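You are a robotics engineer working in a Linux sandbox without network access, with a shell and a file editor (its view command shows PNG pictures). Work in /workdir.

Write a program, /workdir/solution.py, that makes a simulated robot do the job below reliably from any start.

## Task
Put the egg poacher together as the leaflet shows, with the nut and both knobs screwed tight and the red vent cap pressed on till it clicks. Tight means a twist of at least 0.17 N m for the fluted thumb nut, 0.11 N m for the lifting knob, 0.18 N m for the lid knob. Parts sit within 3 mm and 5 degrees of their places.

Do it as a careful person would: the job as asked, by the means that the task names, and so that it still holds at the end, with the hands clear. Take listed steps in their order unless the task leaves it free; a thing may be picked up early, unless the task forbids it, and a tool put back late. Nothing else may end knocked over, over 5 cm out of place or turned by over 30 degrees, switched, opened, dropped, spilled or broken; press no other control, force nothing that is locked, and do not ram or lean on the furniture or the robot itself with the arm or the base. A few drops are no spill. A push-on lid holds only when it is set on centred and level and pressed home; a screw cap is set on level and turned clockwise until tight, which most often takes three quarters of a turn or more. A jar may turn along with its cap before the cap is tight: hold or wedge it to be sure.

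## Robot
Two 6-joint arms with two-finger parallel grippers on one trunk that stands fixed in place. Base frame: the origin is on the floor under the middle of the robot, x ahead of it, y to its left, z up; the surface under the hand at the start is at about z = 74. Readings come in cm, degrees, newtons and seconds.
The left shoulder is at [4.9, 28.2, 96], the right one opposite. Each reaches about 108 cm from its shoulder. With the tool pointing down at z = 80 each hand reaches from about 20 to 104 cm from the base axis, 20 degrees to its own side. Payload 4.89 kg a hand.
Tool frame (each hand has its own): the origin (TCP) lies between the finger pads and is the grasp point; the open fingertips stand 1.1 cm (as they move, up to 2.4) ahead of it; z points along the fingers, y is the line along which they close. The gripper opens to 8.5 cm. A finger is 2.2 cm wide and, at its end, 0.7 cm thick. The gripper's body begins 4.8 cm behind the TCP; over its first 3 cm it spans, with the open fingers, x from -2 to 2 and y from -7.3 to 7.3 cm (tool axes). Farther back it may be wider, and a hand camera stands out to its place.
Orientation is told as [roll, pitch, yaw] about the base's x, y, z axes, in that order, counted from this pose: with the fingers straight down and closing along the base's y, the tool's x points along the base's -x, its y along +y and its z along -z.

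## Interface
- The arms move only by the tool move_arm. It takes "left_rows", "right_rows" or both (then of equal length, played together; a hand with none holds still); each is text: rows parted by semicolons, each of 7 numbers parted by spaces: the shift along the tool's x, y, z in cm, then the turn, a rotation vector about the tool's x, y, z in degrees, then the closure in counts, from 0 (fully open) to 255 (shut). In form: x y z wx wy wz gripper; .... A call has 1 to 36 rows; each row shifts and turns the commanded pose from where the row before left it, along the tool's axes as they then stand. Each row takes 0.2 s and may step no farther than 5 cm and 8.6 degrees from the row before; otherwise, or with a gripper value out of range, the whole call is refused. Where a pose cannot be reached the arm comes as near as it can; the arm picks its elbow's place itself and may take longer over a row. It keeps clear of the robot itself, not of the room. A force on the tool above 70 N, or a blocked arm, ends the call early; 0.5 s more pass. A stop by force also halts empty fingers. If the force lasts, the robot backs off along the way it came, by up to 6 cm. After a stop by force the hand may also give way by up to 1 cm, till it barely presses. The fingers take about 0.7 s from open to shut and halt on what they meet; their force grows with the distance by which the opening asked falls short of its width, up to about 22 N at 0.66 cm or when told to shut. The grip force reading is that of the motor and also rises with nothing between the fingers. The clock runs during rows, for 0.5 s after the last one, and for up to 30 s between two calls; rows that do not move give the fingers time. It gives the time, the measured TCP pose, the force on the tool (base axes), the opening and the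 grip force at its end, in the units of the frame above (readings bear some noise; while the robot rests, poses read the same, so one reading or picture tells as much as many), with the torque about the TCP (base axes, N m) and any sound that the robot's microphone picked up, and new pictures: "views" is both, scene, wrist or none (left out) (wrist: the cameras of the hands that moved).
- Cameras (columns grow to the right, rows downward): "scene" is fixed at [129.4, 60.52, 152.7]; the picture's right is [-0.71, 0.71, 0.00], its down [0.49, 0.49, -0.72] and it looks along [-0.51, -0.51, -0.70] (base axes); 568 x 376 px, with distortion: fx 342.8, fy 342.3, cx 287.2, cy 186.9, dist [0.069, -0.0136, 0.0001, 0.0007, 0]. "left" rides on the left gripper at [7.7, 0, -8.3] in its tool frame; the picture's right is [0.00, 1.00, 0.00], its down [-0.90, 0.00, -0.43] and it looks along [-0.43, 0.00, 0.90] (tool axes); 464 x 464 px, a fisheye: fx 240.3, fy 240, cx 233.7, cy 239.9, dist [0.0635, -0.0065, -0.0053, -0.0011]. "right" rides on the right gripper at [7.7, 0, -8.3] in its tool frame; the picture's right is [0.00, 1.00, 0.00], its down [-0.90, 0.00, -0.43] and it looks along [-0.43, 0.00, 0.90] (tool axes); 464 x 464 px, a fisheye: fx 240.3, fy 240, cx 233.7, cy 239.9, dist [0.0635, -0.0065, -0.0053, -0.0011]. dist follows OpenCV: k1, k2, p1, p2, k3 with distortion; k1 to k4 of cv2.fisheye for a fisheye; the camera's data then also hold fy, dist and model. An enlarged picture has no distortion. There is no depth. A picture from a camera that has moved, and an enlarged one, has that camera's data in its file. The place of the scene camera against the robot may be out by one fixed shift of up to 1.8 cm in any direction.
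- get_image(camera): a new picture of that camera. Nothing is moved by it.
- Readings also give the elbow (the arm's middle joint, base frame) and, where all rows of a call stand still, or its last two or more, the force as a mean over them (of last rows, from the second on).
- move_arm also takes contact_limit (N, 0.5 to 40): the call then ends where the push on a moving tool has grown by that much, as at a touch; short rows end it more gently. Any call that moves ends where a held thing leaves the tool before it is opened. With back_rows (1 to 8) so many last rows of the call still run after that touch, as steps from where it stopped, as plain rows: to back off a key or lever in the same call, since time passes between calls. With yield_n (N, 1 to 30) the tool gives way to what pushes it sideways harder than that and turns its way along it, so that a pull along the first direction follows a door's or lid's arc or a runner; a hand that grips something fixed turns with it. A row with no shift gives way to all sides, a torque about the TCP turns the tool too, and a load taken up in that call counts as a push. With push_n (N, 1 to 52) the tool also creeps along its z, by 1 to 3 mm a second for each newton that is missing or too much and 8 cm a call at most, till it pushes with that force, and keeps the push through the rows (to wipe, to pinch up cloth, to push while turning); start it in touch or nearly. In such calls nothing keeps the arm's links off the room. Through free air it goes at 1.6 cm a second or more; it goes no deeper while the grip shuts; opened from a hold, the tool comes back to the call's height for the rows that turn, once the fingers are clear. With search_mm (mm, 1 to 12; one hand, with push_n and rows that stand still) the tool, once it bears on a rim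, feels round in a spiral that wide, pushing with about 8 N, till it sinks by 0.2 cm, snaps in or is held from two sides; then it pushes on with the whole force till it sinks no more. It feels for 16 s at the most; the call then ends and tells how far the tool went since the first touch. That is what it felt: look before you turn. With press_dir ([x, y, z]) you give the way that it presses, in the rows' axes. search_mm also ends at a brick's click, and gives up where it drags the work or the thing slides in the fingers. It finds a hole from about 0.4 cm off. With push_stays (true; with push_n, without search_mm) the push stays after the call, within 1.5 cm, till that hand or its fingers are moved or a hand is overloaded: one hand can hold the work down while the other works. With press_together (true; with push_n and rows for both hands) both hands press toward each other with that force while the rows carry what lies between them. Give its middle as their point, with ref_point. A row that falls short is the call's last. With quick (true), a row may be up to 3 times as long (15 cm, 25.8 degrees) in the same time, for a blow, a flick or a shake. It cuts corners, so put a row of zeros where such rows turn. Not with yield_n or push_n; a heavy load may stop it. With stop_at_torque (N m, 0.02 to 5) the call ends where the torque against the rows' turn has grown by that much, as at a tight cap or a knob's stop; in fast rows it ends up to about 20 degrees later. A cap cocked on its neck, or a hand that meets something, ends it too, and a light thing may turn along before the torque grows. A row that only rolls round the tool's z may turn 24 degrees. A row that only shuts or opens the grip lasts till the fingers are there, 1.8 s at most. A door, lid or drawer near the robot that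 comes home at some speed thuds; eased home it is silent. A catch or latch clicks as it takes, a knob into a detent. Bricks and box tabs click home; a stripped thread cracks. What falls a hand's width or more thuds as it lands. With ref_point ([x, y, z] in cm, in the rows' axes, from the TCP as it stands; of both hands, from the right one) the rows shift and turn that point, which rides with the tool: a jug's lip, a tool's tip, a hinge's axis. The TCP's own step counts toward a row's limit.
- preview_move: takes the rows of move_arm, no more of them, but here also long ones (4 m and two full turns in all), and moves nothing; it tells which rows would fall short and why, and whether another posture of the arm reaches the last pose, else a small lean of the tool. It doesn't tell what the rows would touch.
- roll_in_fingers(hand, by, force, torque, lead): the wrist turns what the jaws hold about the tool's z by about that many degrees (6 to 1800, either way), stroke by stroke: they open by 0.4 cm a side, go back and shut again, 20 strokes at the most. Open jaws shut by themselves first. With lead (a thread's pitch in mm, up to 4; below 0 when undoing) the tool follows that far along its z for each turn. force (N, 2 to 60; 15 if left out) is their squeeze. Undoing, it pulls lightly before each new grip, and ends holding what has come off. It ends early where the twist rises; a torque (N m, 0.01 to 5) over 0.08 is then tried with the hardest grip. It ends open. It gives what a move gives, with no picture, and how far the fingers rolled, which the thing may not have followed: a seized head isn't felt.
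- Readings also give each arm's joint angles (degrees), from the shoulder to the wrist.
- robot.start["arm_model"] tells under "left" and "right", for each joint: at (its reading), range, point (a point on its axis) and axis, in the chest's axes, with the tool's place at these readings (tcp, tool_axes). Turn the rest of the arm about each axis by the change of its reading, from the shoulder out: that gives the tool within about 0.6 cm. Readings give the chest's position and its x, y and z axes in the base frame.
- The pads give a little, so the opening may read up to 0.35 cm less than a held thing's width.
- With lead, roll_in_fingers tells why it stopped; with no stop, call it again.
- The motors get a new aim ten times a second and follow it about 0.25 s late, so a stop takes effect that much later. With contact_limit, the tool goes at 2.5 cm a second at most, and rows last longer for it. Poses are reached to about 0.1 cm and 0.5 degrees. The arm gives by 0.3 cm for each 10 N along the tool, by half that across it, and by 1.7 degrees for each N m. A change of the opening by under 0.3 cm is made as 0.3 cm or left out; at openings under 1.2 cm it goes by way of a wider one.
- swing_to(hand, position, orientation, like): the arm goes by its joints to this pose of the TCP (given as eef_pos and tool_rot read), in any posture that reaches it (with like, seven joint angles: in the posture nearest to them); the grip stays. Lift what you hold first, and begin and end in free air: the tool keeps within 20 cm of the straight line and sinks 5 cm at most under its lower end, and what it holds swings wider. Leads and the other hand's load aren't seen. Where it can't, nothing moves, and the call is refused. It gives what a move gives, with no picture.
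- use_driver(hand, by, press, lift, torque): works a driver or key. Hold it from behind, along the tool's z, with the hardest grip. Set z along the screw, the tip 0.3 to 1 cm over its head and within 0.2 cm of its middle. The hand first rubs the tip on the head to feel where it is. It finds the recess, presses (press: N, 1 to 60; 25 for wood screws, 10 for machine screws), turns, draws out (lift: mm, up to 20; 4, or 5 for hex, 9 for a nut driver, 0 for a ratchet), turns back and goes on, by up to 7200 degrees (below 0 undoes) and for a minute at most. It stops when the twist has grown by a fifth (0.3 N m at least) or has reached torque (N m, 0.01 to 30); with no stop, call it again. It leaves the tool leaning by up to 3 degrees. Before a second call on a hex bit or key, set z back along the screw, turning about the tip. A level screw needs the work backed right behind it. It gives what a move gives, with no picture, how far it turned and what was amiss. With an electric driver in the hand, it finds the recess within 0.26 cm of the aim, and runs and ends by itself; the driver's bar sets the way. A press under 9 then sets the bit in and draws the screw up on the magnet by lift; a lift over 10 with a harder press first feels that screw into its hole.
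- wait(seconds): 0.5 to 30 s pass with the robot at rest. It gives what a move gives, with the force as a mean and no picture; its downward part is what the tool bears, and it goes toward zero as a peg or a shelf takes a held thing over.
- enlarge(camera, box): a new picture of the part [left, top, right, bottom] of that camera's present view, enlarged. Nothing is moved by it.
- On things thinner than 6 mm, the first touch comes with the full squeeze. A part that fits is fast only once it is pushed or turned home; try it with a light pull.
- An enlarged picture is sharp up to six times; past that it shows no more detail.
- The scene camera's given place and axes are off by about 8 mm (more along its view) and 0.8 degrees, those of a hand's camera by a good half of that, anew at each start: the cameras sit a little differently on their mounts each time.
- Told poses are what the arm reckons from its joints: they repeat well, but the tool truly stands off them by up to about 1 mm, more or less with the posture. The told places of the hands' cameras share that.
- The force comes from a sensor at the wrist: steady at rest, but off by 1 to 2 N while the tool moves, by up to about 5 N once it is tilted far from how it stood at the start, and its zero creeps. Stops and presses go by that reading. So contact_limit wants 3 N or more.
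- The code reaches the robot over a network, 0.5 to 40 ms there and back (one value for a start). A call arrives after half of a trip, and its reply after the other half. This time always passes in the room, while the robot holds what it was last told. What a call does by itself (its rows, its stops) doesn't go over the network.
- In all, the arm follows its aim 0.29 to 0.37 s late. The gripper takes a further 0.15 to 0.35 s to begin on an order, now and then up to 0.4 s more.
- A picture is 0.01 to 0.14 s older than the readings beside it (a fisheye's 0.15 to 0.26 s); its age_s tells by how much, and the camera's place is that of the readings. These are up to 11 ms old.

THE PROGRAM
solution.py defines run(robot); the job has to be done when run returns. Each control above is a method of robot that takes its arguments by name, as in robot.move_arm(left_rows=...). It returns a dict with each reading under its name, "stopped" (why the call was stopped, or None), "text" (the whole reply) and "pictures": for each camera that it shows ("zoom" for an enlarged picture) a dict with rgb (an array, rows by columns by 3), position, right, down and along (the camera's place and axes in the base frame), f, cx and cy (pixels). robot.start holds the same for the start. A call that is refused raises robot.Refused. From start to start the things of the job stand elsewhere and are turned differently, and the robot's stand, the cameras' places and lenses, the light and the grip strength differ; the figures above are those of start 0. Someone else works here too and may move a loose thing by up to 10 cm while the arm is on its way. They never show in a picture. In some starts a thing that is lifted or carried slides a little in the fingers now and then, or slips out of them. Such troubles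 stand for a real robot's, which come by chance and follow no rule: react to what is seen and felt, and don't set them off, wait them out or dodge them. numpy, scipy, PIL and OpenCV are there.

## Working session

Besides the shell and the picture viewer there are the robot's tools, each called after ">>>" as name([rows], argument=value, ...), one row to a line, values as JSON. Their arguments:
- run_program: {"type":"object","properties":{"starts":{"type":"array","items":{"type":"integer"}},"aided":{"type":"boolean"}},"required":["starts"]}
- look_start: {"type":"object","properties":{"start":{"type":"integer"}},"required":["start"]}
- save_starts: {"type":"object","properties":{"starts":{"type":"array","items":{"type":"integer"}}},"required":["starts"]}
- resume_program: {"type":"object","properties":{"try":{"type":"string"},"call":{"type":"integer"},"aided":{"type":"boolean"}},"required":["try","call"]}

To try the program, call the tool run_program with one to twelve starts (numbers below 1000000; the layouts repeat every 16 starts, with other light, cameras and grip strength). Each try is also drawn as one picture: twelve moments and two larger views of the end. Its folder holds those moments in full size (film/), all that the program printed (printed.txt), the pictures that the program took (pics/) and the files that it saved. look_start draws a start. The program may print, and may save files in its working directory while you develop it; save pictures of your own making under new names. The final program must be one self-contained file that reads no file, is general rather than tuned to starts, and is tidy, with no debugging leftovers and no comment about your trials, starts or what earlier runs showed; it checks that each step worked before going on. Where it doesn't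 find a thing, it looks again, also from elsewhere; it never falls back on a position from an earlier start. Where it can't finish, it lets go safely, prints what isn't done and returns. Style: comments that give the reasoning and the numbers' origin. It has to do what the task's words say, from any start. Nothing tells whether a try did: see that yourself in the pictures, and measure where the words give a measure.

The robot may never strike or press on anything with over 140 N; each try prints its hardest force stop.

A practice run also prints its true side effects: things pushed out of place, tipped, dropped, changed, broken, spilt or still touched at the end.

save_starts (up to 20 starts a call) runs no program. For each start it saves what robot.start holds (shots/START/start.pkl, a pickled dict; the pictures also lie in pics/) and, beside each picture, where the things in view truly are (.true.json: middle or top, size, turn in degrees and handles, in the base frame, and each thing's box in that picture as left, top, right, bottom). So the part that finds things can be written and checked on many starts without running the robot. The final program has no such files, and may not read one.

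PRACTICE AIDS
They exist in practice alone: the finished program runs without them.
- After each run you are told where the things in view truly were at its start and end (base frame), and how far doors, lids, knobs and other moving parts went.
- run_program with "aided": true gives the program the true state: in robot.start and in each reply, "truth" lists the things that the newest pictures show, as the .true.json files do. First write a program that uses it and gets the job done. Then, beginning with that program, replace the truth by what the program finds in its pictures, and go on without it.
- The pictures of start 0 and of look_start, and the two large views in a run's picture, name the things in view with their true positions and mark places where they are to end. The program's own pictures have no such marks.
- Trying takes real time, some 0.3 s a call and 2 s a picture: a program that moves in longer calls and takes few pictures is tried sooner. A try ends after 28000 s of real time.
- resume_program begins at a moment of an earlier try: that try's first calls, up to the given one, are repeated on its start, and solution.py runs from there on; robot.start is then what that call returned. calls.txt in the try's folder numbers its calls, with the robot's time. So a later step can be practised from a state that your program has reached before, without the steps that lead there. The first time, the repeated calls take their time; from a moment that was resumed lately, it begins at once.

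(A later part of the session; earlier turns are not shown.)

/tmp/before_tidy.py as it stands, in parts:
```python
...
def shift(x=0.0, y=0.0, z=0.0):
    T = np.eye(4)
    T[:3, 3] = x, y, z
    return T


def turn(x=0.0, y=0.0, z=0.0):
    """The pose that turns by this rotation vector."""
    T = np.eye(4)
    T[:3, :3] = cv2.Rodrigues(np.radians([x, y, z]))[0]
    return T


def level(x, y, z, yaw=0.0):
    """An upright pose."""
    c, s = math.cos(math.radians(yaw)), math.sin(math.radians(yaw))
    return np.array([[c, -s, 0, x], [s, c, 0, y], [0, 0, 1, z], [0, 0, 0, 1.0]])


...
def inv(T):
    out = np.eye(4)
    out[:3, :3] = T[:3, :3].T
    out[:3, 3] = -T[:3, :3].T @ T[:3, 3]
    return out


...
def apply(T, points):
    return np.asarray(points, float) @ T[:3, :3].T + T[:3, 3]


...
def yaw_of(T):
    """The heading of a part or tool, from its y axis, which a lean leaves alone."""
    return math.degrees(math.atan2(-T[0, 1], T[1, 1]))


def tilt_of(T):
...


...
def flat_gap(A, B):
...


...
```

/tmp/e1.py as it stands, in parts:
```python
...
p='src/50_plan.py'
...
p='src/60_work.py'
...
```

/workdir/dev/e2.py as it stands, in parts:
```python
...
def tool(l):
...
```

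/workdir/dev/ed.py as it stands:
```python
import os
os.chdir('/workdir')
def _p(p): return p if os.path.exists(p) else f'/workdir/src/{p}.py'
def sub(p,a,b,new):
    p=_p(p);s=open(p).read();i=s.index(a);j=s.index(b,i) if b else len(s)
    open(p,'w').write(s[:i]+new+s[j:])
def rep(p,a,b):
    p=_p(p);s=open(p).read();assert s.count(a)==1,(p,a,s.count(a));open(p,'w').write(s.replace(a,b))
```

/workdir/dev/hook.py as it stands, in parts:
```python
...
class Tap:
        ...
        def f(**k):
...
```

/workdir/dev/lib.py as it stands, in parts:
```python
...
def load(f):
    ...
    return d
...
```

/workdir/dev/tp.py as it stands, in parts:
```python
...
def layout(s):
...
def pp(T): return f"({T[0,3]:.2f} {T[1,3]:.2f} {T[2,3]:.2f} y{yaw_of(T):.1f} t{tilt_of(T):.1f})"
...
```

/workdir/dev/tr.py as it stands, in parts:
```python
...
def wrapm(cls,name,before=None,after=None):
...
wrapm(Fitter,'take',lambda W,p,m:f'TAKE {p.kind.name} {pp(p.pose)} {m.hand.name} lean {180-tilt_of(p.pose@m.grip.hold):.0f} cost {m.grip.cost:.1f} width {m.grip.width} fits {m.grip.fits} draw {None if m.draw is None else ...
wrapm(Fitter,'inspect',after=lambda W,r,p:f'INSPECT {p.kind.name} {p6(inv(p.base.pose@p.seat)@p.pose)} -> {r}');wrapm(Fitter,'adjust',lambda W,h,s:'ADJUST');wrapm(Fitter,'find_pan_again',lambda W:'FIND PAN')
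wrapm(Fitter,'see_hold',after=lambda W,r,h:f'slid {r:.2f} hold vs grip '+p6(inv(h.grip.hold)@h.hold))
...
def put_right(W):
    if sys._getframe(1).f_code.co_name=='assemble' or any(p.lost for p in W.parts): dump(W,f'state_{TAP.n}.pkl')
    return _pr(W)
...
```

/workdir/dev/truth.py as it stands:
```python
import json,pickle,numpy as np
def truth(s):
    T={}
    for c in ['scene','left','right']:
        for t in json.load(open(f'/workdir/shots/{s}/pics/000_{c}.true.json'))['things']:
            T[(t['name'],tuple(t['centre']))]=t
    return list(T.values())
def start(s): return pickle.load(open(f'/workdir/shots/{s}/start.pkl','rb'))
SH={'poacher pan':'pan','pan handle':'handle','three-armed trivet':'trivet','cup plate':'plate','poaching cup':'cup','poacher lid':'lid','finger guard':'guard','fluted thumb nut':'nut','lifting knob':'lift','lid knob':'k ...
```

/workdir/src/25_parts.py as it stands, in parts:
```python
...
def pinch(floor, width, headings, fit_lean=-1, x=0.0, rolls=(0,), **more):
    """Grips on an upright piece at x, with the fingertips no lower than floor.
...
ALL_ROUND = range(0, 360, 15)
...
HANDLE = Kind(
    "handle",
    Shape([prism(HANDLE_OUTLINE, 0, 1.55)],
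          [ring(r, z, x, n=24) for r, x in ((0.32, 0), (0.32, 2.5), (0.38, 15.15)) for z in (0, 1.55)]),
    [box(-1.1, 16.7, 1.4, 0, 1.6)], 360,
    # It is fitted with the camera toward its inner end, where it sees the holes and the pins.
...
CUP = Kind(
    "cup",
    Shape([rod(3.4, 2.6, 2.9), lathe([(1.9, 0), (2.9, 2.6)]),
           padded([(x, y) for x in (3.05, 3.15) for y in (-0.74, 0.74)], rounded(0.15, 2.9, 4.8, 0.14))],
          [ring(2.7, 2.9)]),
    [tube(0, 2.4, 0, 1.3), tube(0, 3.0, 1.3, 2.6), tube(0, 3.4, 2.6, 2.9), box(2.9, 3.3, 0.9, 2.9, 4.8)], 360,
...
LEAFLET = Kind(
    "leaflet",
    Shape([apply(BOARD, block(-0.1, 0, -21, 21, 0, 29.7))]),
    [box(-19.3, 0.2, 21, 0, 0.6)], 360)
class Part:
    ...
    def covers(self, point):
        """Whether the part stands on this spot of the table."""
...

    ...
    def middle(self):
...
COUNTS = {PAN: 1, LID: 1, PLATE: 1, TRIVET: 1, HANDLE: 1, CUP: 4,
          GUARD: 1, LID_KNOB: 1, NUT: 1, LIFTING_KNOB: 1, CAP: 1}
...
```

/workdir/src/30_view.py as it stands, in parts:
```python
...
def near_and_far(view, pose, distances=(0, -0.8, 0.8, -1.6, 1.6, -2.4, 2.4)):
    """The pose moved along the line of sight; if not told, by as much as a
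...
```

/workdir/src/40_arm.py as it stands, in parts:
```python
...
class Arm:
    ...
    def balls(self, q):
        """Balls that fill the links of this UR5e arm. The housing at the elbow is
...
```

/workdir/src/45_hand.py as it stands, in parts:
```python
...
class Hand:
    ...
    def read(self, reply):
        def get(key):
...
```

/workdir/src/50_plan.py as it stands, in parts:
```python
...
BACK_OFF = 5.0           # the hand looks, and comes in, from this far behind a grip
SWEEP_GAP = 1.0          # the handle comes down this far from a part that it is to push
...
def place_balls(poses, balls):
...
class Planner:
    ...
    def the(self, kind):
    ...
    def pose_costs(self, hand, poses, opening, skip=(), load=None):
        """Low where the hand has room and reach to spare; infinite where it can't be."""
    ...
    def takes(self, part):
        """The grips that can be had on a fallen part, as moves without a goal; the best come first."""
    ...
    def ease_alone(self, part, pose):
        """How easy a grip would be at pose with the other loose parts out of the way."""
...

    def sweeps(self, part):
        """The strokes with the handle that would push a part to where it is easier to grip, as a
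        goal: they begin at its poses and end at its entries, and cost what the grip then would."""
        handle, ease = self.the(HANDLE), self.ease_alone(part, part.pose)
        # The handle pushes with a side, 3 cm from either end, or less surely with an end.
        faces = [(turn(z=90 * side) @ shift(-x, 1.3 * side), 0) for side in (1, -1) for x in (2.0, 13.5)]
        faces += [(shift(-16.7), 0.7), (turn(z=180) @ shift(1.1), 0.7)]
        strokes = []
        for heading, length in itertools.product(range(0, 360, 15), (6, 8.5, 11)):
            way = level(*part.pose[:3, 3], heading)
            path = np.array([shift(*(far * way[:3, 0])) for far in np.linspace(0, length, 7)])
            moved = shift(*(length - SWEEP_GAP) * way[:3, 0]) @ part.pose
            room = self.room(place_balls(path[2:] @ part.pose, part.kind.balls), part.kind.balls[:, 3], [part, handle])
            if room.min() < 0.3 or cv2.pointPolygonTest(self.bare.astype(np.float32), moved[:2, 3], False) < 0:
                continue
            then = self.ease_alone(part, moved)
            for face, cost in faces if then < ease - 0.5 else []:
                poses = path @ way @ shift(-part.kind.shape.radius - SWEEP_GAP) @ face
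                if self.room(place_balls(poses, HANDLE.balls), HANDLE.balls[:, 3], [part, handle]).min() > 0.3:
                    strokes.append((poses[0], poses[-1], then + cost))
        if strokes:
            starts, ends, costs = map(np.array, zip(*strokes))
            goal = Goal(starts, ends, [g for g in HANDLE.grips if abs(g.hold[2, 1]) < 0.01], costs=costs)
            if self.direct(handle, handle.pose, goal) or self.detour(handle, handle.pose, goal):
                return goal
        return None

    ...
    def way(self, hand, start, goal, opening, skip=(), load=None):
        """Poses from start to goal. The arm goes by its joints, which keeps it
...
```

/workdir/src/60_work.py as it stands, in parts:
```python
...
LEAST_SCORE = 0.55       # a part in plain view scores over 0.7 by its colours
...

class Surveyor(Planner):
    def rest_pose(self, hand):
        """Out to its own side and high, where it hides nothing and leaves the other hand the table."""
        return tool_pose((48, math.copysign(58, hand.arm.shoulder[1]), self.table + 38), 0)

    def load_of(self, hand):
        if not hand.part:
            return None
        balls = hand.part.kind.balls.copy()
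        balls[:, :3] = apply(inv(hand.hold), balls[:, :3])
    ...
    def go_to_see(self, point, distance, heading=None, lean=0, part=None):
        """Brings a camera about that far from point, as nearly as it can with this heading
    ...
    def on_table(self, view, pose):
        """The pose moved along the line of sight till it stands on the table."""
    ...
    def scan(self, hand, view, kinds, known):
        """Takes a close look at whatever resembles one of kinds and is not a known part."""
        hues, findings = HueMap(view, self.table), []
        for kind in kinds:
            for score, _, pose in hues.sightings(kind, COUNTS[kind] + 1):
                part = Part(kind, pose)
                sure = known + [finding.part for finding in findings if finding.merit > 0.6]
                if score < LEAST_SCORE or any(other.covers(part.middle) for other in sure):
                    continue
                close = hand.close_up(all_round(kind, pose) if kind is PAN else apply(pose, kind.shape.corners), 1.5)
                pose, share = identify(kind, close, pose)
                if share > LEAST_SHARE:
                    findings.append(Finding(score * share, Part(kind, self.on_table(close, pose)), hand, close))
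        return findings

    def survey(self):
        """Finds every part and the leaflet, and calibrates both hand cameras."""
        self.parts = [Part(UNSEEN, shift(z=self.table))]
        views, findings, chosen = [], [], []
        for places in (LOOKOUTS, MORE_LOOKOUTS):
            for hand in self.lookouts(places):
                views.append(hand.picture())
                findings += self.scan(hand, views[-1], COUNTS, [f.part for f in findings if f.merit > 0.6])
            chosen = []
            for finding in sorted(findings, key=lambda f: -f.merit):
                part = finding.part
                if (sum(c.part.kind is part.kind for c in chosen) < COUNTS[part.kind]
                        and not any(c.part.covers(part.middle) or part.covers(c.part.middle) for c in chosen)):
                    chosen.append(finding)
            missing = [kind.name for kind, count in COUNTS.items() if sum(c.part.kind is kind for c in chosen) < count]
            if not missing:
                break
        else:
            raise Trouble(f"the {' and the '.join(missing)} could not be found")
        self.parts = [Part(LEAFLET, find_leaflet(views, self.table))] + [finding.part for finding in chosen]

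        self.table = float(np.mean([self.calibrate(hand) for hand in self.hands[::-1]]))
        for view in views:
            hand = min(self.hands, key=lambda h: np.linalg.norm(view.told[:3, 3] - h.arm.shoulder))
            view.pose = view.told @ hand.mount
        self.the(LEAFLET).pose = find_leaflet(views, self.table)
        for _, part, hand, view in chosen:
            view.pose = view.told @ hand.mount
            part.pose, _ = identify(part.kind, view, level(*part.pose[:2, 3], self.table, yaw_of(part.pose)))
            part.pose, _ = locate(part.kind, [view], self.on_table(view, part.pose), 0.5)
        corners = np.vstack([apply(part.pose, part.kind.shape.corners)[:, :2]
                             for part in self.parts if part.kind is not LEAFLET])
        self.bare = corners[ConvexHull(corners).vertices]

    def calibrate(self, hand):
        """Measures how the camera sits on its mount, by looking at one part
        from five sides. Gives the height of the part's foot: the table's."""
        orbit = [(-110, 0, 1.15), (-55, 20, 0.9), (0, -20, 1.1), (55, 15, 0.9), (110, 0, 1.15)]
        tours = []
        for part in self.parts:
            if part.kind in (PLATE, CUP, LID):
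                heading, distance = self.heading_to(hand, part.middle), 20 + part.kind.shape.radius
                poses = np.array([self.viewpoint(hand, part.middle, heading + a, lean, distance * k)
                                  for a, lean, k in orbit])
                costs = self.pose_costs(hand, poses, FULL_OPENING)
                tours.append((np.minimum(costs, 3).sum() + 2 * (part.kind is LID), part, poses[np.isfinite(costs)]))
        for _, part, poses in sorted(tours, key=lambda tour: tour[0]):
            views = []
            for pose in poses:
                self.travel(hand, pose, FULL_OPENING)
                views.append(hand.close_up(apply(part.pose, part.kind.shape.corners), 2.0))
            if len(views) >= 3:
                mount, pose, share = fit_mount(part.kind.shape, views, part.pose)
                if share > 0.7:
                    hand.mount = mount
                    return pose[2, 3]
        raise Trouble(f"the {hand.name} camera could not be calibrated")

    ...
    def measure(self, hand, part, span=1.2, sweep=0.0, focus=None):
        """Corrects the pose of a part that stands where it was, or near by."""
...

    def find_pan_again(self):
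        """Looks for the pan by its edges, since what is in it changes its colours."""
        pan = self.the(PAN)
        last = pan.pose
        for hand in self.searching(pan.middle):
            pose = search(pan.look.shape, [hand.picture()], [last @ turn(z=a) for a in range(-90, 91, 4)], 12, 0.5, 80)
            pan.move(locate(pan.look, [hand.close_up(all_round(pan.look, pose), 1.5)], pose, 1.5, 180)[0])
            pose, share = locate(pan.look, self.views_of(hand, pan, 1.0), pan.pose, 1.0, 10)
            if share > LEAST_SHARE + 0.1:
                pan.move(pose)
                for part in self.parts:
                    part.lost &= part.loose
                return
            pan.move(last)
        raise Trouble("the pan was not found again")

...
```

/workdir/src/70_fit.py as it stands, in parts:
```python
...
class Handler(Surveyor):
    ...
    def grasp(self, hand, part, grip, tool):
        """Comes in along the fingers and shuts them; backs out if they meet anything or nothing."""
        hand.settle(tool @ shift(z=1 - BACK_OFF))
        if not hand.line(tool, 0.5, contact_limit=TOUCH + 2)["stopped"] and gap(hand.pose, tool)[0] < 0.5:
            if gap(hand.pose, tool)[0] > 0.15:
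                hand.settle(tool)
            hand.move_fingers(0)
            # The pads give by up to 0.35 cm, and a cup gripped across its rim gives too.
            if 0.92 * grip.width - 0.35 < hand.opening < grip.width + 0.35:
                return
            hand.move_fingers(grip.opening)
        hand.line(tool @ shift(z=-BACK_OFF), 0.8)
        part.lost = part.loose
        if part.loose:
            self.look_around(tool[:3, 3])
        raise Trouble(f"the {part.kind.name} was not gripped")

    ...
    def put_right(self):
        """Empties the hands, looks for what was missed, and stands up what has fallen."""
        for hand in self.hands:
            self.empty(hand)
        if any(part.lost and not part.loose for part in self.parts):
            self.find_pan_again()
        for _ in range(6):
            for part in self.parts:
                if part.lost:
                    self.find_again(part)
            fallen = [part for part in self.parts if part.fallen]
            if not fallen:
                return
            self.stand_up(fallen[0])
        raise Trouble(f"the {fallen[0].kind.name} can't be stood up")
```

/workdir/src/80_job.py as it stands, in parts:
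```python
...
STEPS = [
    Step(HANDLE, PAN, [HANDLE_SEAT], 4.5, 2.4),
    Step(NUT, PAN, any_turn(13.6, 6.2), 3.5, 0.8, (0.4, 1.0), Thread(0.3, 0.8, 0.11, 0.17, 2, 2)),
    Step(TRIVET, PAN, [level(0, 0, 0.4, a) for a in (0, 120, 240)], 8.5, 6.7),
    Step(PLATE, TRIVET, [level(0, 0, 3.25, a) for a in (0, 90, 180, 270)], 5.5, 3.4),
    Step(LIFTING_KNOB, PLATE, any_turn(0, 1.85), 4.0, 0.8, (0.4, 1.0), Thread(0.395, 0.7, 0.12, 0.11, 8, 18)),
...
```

```bash
cd /workdir; python3 - <<'E'
exec(open('/workdir/dev/ed.py').read())
rep('60_work','''class Surveyor(Planner):
''','''def alike(kind, other):
    """Whether two different kinds are so near in size that one may be taken for the other."""
    return kind is not other and 2 / 3 < kind.shape.radius / other.shape.radius < 3 / 2


def best_choice(findings):
    """The findings that best fill the leaflet's list without standing on one another. A lid
    may pass for a better pan than the pan itself, so each is also tried as the first choice."""
    clashes = {(a.part, b.part) for a in findings for b in findings if a is b or a.part.covers(b.part.middle)}

    def taking(order):
        chosen = []
        for finding in order:
            part, others = finding.part, [other.part for other in chosen]
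            if (sum(other.kind is part.kind for other in others) < COUNTS[part.kind]
                    and not any((part, other) in clashes or (other, part) in clashes for other in others)):
                chosen.append(finding)
        return chosen

    order, best = sorted(findings, key=lambda finding: -finding.merit), []
    for first in order:
        best = max(best, taking([first] + best + order), key=lambda chosen: sum(f.merit for f in chosen))
    return best


class Surveyor(Planner):
''')
rep('60_work','''                if score < LEAST_SCORE or any(other.covers(part.middle) for other in sure):
''','''                if score < LEAST_SCORE or any(o.covers(part.middle) and not alike(o.kind, kind) for o in sure):
''')
sub('60_work','''            chosen = []
            for finding in sorted(findings''','''            missing = [''','''            chosen = best_choice(findings)
''')
sub('60_work','''        for _, part, hand, view in chosen:
''','''    def calibrate(''','''        for _, part, hand, view in chosen:
            seen = inv(view.pose) @ near_and_far(view, part.pose, [0])[0]
            view.pose = view.told @ hand.mount
            part.pose = self.on_table(view, view.pose @ seen)
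        corners = np.vstack([apply(part.pose, part.kind.shape.corners)[:, :2]
                             for part in self.parts if part.kind is not LEAFLET])
        self.bare = corners[ConvexHull(corners).vertices]
        self.look_at_each()

    def look_at_each(self):
        """From a lookout a small part may be placed 2 cm wrongly, which is too much to tell
        whether it is within reach or in the way. So each one is measured from near by."""
        self.find_pan()
        for part in sorted(self.parts, key=lambda part: part.middle[1]):
            if part.loose:
                with suppress(Trouble):      # it is then looked for
                    self.measure(self.go_to_see(part.middle, 20 + part.kind.shape.radius, part=part), part, 2.0, 180)

''')
rep('60_work','seen = inv(view.pose) @ near_and_far(view, part.pose, [0])[0]','seen = inv(view.pose) @ part.pose')
rep('60_work','def find_pan_again(self):','def find_pan(self):')
rep('60_work','"the pan was not found again"','"the pan was not found"')
rep('70_fit','self.find_pan_again()','self.find_pan()')
rep('70_fit','''            # The pads give by up to 0.35 cm, and a cup gripped across its rim gives too.
            if 0.92 * grip.width - 0.35 < hand.opening < grip.width + 0.35:
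''','''            # The pads give by up to 0.35 cm, and a cup gripped across its rim gives too.
            # Rolled fingers meet a part's sides at heights up to 1.5 cm apart, and stay wider.
            if 0.92 * grip.width - 0.35 < hand.opening < grip.width + 0.35 + 1.5 * abs(tool[2, 1]):
''')
rep('dev/tr.py',"wrapm(Fitter,'find_pan_again'","wrapm(Fitter,'find_pan'")
rep('dev/tr.py',"if sys._getframe(1).f_code.co_name=='assemble' or","if sys._getframe(2).f_code.co_name=='assemble' or")
E
grep -n "def survey" -A42 src/60_work.py; cat /tmp/a.txt; cat /tmp/bash_jobs.1000/870c05eaf349/stdout | tail -12
```

```text
163:    def survey(self):
164-        """Finds every part and the leaflet, and calibrates both hand cameras."""
165-        self.parts = [Part(UNSEEN, shift(z=self.table))]
166-        views, findings, chosen = [], [], []
167-        for places in (LOOKOUTS, MORE_LOOKOUTS):
168-            for hand in self.lookouts(places):
169-                views.append(hand.picture())
170-                findings += self.scan(hand, views[-1], COUNTS, [f.part for f in findings if f.merit > 0.6])
171-            chosen = best_choice(findings)
172-            missing = [kind.name for kind, count in COUNTS.items() if sum(c.part.kind is kind for c in chosen) < count]
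173-            if not missing:
174-                break
175-        else:
176-            raise Trouble(f"the {' and the '.join(missing)} could not be found")
177-        self.parts = [Part(LEAFLET, find_leaflet(views, self.table))] + [finding.part for finding in chosen]
178-
179-        self.table = float(np.mean([self.calibrate(hand) for hand in self.hands[::-1]]))
180-        for view in views:
181-            hand = min(self.hands, key=lambda h: np.linalg.norm(view.told[:3, 3] - h.arm.shoulder))
182-            view.pose = view.told @ hand.mount
183-        self.the(LEAFLET).pose = find_leaflet(views, self.table)
184-        for _, part, hand, view in chosen:
185-            seen = inv(view.pose) @ part.pose
186-            view.pose = view.told @ hand.mount
187-            part.pose = self.on_table(view, view.pose @ seen)
188-        corners = np.vstack([apply(part.pose, part.kind.shape.corners)[:, :2]
189-                             for part in self.parts if part.kind is not LEAFLET])
190-        self.bare = corners[ConvexHull(corners).vertices]
191-        self.look_at_each()
192-
193-    def look_at_each(self):
194-        """From a lookout a small part may be placed 2 cm wrongly, which is too much to tell
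195-        whether it is within reach or in the way. So each one is measured from near by."""
196-        self.find_pan()
197-        for part in sorted(self.parts, key=lambda part: part.middle[1]):
198-            if part.loose:
199-                with suppress(Trouble):      # it is then looked for
200-                    self.measure(self.go_to_see(part.middle, 20 + part.kind.shape.radius, part=part), part, 2.0, 180)
201-
202-    def calibrate(self, hand):
203-        """Measures how the camera sits on its mount, by looking at one part
204-        from five sides. Gives the height of the part's foot: the table's."""
205-        orbit = [(-110, 0, 1.15), (-55, 20, 0.9), (0, -20, 1.1), (55, 15, 0.9), (110, 0, 1.15)]
0 lifting knob (100.40 10.50 74.00 y3.0 t0.0) far 100 ease 4.2 9 16
0 cup (82.00 24.00 74.00 y-59.0 t0.0) far 78 ease 1.3 1 16
0 vent cap (71.90 24.30 74.00 y58.0 t0.0) far 68 ease 0.0 1 16
1 cup (66.10 19.50 74.00 y-180.0 t0.0) far 64 ease inf 1 16
2 nut (79.70 12.50 74.00 y-29.0 t0.0) far 79 ease 0.5 3 16
2 cup (107.10 12.60 74.00 y153.0 t0.0) far 105 ease 2.2 5 16
2 vent cap (97.00 -7.10 74.00 y41.0 t0.0) far 97 ease inf 7 16
3 nut (81.40 16.10 74.00 y-133.0 t0.0) far 80 ease 0.0 4 16
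3 cup (82.00 23.20 74.00 y-179.0 t0.0) far 78 ease 0.0 3 16
3 cup (62.80 20.30 74.00 y-166.0 t0.0) far 61 ease 0.0 1 16
3 vent cap (91.70 8.30 74.00 y-4.0 t0.0) far 92 ease 0.5 4 16
5 cup (81.80 21.80 74.00 y8.0 t0.0) far 78 ease inf 1 16
5 cup (100.40 29.30 74.00 y51.0 t0.0) far 95 ease 1.0 7 16
6 vent cap (98.90 -6.40 74.00 y-90.0 t0.0) far 99 ease inf 10 16
7 lifting knob (107.40 47.90 74.00 y71.0 t0.0) far 102 ease inf 12 16
7 cup (99.70 17.10 74.00 y155.0 t0.0) far 97 ease 1.0 1 16
(0, 8, -8, 15, -15) (15, -15) right 0 []
(0, 8, -8, 15, -15) (30, -30) left 13 [(np.float64(2.4), [5.0, 0.7, 3.2], 23), (np.float64(2.6), [3.0, 0.7, 3.2], 23), (np.float64(2.7), [3.1, 0.7, 3.1], 19), (np.float64(2.9), [5.0, 0.7, 3.2], 23)]
(0, 8, -8, 15, -15) (30, -30) right 0 []
(0,) (45, -45) left 0 []
(0,) (45, -45) right 0 []
8 lifting knob (49.40 36.30 74.00 y-42.0 t0.0) far 44 ease 0.0 5 16
9 handle (98.20 15.35 74.00 y60.0 t0.0) far 98 ease 2.8 11 16
9 vent cap (101.10 7.00 74.00 y-66.0 t0.0) far 101 ease inf 8 16
10 cup (101.40 21.40 74.00 y67.0 t0.0) far 98 ease 1.6 2 16
10 finger guard (95.60 0.10 74.00 y-89.0 t0.0) far 99 ease inf 8 16
12 vent cap (94.80 -9.30 74.00 y104.0 t0.0) far 95 ease 0.9 9 16
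13 cup (63.30 20.70 74.00 y-8.0 t0.0) far 61 ease 2.6 3 16
```

```bash
cd /workdir; python3 - <<'E'
exec(open('/workdir/dev/ed.py').read())
sub('50_plan','''    def sweeps(self, part):''','''        if strokes:
''','''    def pushes(self, part, pusher=None):
        """The straight pushes that would leave a part easier to grip. For each: a frame at its middle
        that faces the way of the push, the pusher's shifts along it, and what the grip then costs."""
        ease = self.ease_alone(part, part.pose)
        for heading, length in itertools.product(range(0, 360, 15), (6, 8.5, 11)):
            way = level(*part.middle[:2], self.table, heading)
            path = np.array([shift(*(far * way[:3, 0])) for far in np.linspace(0, length, 7)])
            moved = shift(*(length - SWEEP_GAP) * way[:3, 0]) @ part.pose
            room = self.room(place_balls(path[2:] @ part.pose, part.kind.balls), part.kind.balls[:, 3], [part, pusher])
            if room.min() > 0.3 and cv2.pointPolygonTest(self.bare.astype(np.float32), moved[:2, 3], False) >= 0:
                if (then := self.ease_alone(part, moved)) < ease - 0.5:
                    yield way, path, then

    def prod(self, part):
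        """The best push with the shut fingertips, for a part that no grip can be had on. They
        need room on one side of it only, and may come in at any angle."""
        tips = np.array([grip.hold for grip in pinch(0.2, 0, ALL_ROUND)])
        corners, options = apply(part.pose, part.kind.shape.corners), []
        for (way, path, then), hand in itertools.product(self.pushes(part), self.hands):
            # They come down on the line through its middle, as near behind it as there is room.
            for behind in np.arange(2, 2 + np.ptp(corners @ way[:3, 0]) / 2 + 3):
                tools = way @ shift(-behind) @ tips
                costs = np.maximum(self.pose_costs(hand, tools, 0),
                                   self.pose_costs(hand, tools @ shift(z=-BACK_OFF), 0))
                for step in path[2::2]:
                    rows = np.isfinite(costs)
                    costs[rows] = np.maximum(costs[rows], self.pose_costs(hand, step @ tools[rows], 0, [part]))
                if costs.min() < np.inf:
                    options.append((costs.min() + then + behind / 4, hand, tools[costs.argmin()], path[-1]))
                    break
        return min(options, key=lambda option: option[0], default=None)

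    def sweeps(self, part):
        """The strokes with the handle that would push a part to where it is easier to grip, as a
        goal: they begin at its poses and end at its entries, and cost what the grip then would."""
        handle, strokes = self.the(HANDLE), []
        # The handle pushes with a side, 3 cm from either end, or less surely with an end.
        faces = [(turn(z=90 * side) @ shift(-x, 1.3 * side), 0) for side in (1, -1) for x in (2.0, 13.5)]
        faces += [(shift(-16.7), 0.7), (turn(z=180) @ shift(1.1), 0.7)]
        for (way, path, then), (face, cost) in itertools.product(self.pushes(part, handle), faces):
            poses = path @ way @ shift(-part.kind.shape.radius - SWEEP_GAP) @ face
            if self.room(place_balls(poses, HANDLE.balls), HANDLE.balls[:, 3], [part, handle]).min() > 0.3:
                strokes.append((poses[0], poses[-1], then + cost))
''')
E
cat > dev/f3.py <<'E'
from tp import *
import pickle
cases=pickle.load(open(f'/tmp/f2_{sys.argv[1]}.pkl','rb'));seen={}
for s,name,pose in cases:
    seen[s,name]=seen.get((s,name),0)+1
    if seen[s,name]>4: continue
    W=layout(s)
    for step in STEPS:
        c=[p for p in W.parts if p.kind is step.kind and p.loose];part=c[0]
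        if step.kind.name==name and 4.9<flat_gap(part.pose,pose)<10.1 and abs(yaw_of(part.pose)-yaw_of(pose))<.1: break
        part.base=W.the(step.on);part.base.riders.append(part)
        part.pose=part.base.pose@step.seats[sum(r.kind is CUP for r in part.base.riders)-1 if step.kind is CUP else 0]
    part.pose=pose;t0=time.time();n=len(W.takes(part));t1=time.time()
    r=None if n else W.prod(part)
    print(s,name,pp(pose),f'far {min(math.dist(part.middle[:2],h.arm.shoulder[:2]) for h in W.hands):.0f}','takes',n,'prod',r and (round(r[0],1),r[1].name,round(180-tilt_of(r[2])),r[3][:2,3].round(1)),f'{t1-t0:.0f}s {time.time()-t1:.0f}s',flush=True)
E
ls /tmp/f2_*; cat /tmp/bash_jobs.1000/870c05eaf349/stdout | tail -5; ps aux | grep f2.py | head
```

```text
/tmp/f2_0.pkl
10 cup (101.40 21.40 74.00 y67.0 t0.0) far 98 ease 1.6 2 16
10 finger guard (95.60 0.10 74.00 y-89.0 t0.0) far 99 ease inf 8 16
12 vent cap (94.80 -9.30 74.00 y104.0 t0.0) far 95 ease 0.9 9 16
13 cup (63.30 20.70 74.00 y-8.0 t0.0) far 61 ease 2.6 3 16
15 handle (98.62 2.73 74.00 y-102.0 t0.0) far 98 ease 3.4 8 16
agent    13484  0.0  0.0   4320  2636 ?        S    17:34   0:00 grep f2.py
```

```bash
cd /workdir; ls src; wc -l src/*; ls /tmp/f2_*.pkl; ps aux | grep python | head; cat dev/f3.py; cat dev/f2.py
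```

```text
00_head.py
10_geom.py
20_shape.py
25_parts.py
30_view.py
35_find.py
40_arm.py
45_hand.py
50_plan.py
60_work.py
70_fit.py
80_job.py
    21 src/00_head.py
    79 src/10_geom.py
   153 src/20_shape.py
   282 src/25_parts.py
   255 src/30_view.py
   192 src/35_find.py
   110 src/40_arm.py
   163 src/45_hand.py
   417 src/50_plan.py
   375 src/60_work.py
   169 src/70_fit.py
   464 src/80_job.py
  2680 total
/tmp/f2_0.pkl
/tmp/f2_8.pkl
agent    13510  0.0  0.0   4320  2636 ?        S    17:35   0:00 grep python
from tp import *
import pickle
cases=pickle.load(open(f'/tmp/f2_{sys.argv[1]}.pkl','rb'));seen={}
for s,name,pose in cases:
    seen[s,name]=seen.get((s,name),0)+1
    if seen[s,name]>4: continue
    W=layout(s)
    for step in STEPS:
        c=[p for p in W.parts if p.kind is step.kind and p.loose];part=c[0]
        if step.kind.name==name and 4.9<flat_gap(part.pose,pose)<10.1 and abs(yaw_of(part.pose)-yaw_of(pose))<.1: break
        part.base=W.the(step.on);part.base.riders.append(part)
        part.pose=part.base.pose@step.seats[sum(r.kind is CUP for r in part.base.riders)-1 if step.kind is CUP else 0]
    part.pose=pose;t0=time.time();n=len(W.takes(part));t1=time.time()
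    r=None if n else W.prod(part)
    print(s,name,pp(pose),f'far {min(math.dist(part.middle[:2],h.arm.shoulder[:2]) for h in W.hands):.0f}','takes',n,'prod',r and (round(r[0],1),r[1].name,round(180-tilt_of(r[2])),r[3][:2,3].round(1)),f'{t1-t0:.0f}s {time.time()-t1:.0f}s',flush=True)
from tp import *
import collections
rng=np.random.default_rng(1);tot=collections.Counter();bad=collections.Counter();out=[]
for s in map(int,sys.argv[1:]):
    W=layout(s)
    for step in STEPS:
        part=[p for p in W.parts if p.kind is step.kind and p.loose][0];p0=part.pose;n=b=0
        far=min(math.dist(part.middle[:2],h.arm.shoulder[:2]) for h in W.hands)
        for _ in range(60):
            a=rng.uniform(0,2*np.pi);d=rng.uniform(5,10);part.pose=shift(d*np.cos(a),d*np.sin(a))@p0
            if W.room(place_balls(part.pose[None],part.kind.balls),part.kind.balls[:,3],[part])[0]<0.8: continue
            n+=1
            if W.ease_alone(part,part.pose)==np.inf: b+=1;out.append((s,part.kind.name,part.pose))
            if n>=16: break
        part.pose=p0;tot[part.kind.name]+=1;bad[part.kind.name]+=b/max(n,1)
        if b: print(s,part.kind.name,pp(p0),f'far {far:.0f} ease {W.ease_alone(part,p0):.1f}',b,n,flush=True)
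        part.base=W.the(step.on);part.base.riders.append(part)
        part.pose=part.base.pose@step.seats[sum(r.kind is CUP for r in part.base.riders)-1 if step.kind is CUP else 0]
print({k:round(bad[k]/tot[k],3) for k in tot},sum(bad.values())/sum(tot.values()))
import pickle;pickle.dump(out,open(f'/tmp/f2_{sys.argv[1]}.pkl','wb'))
```

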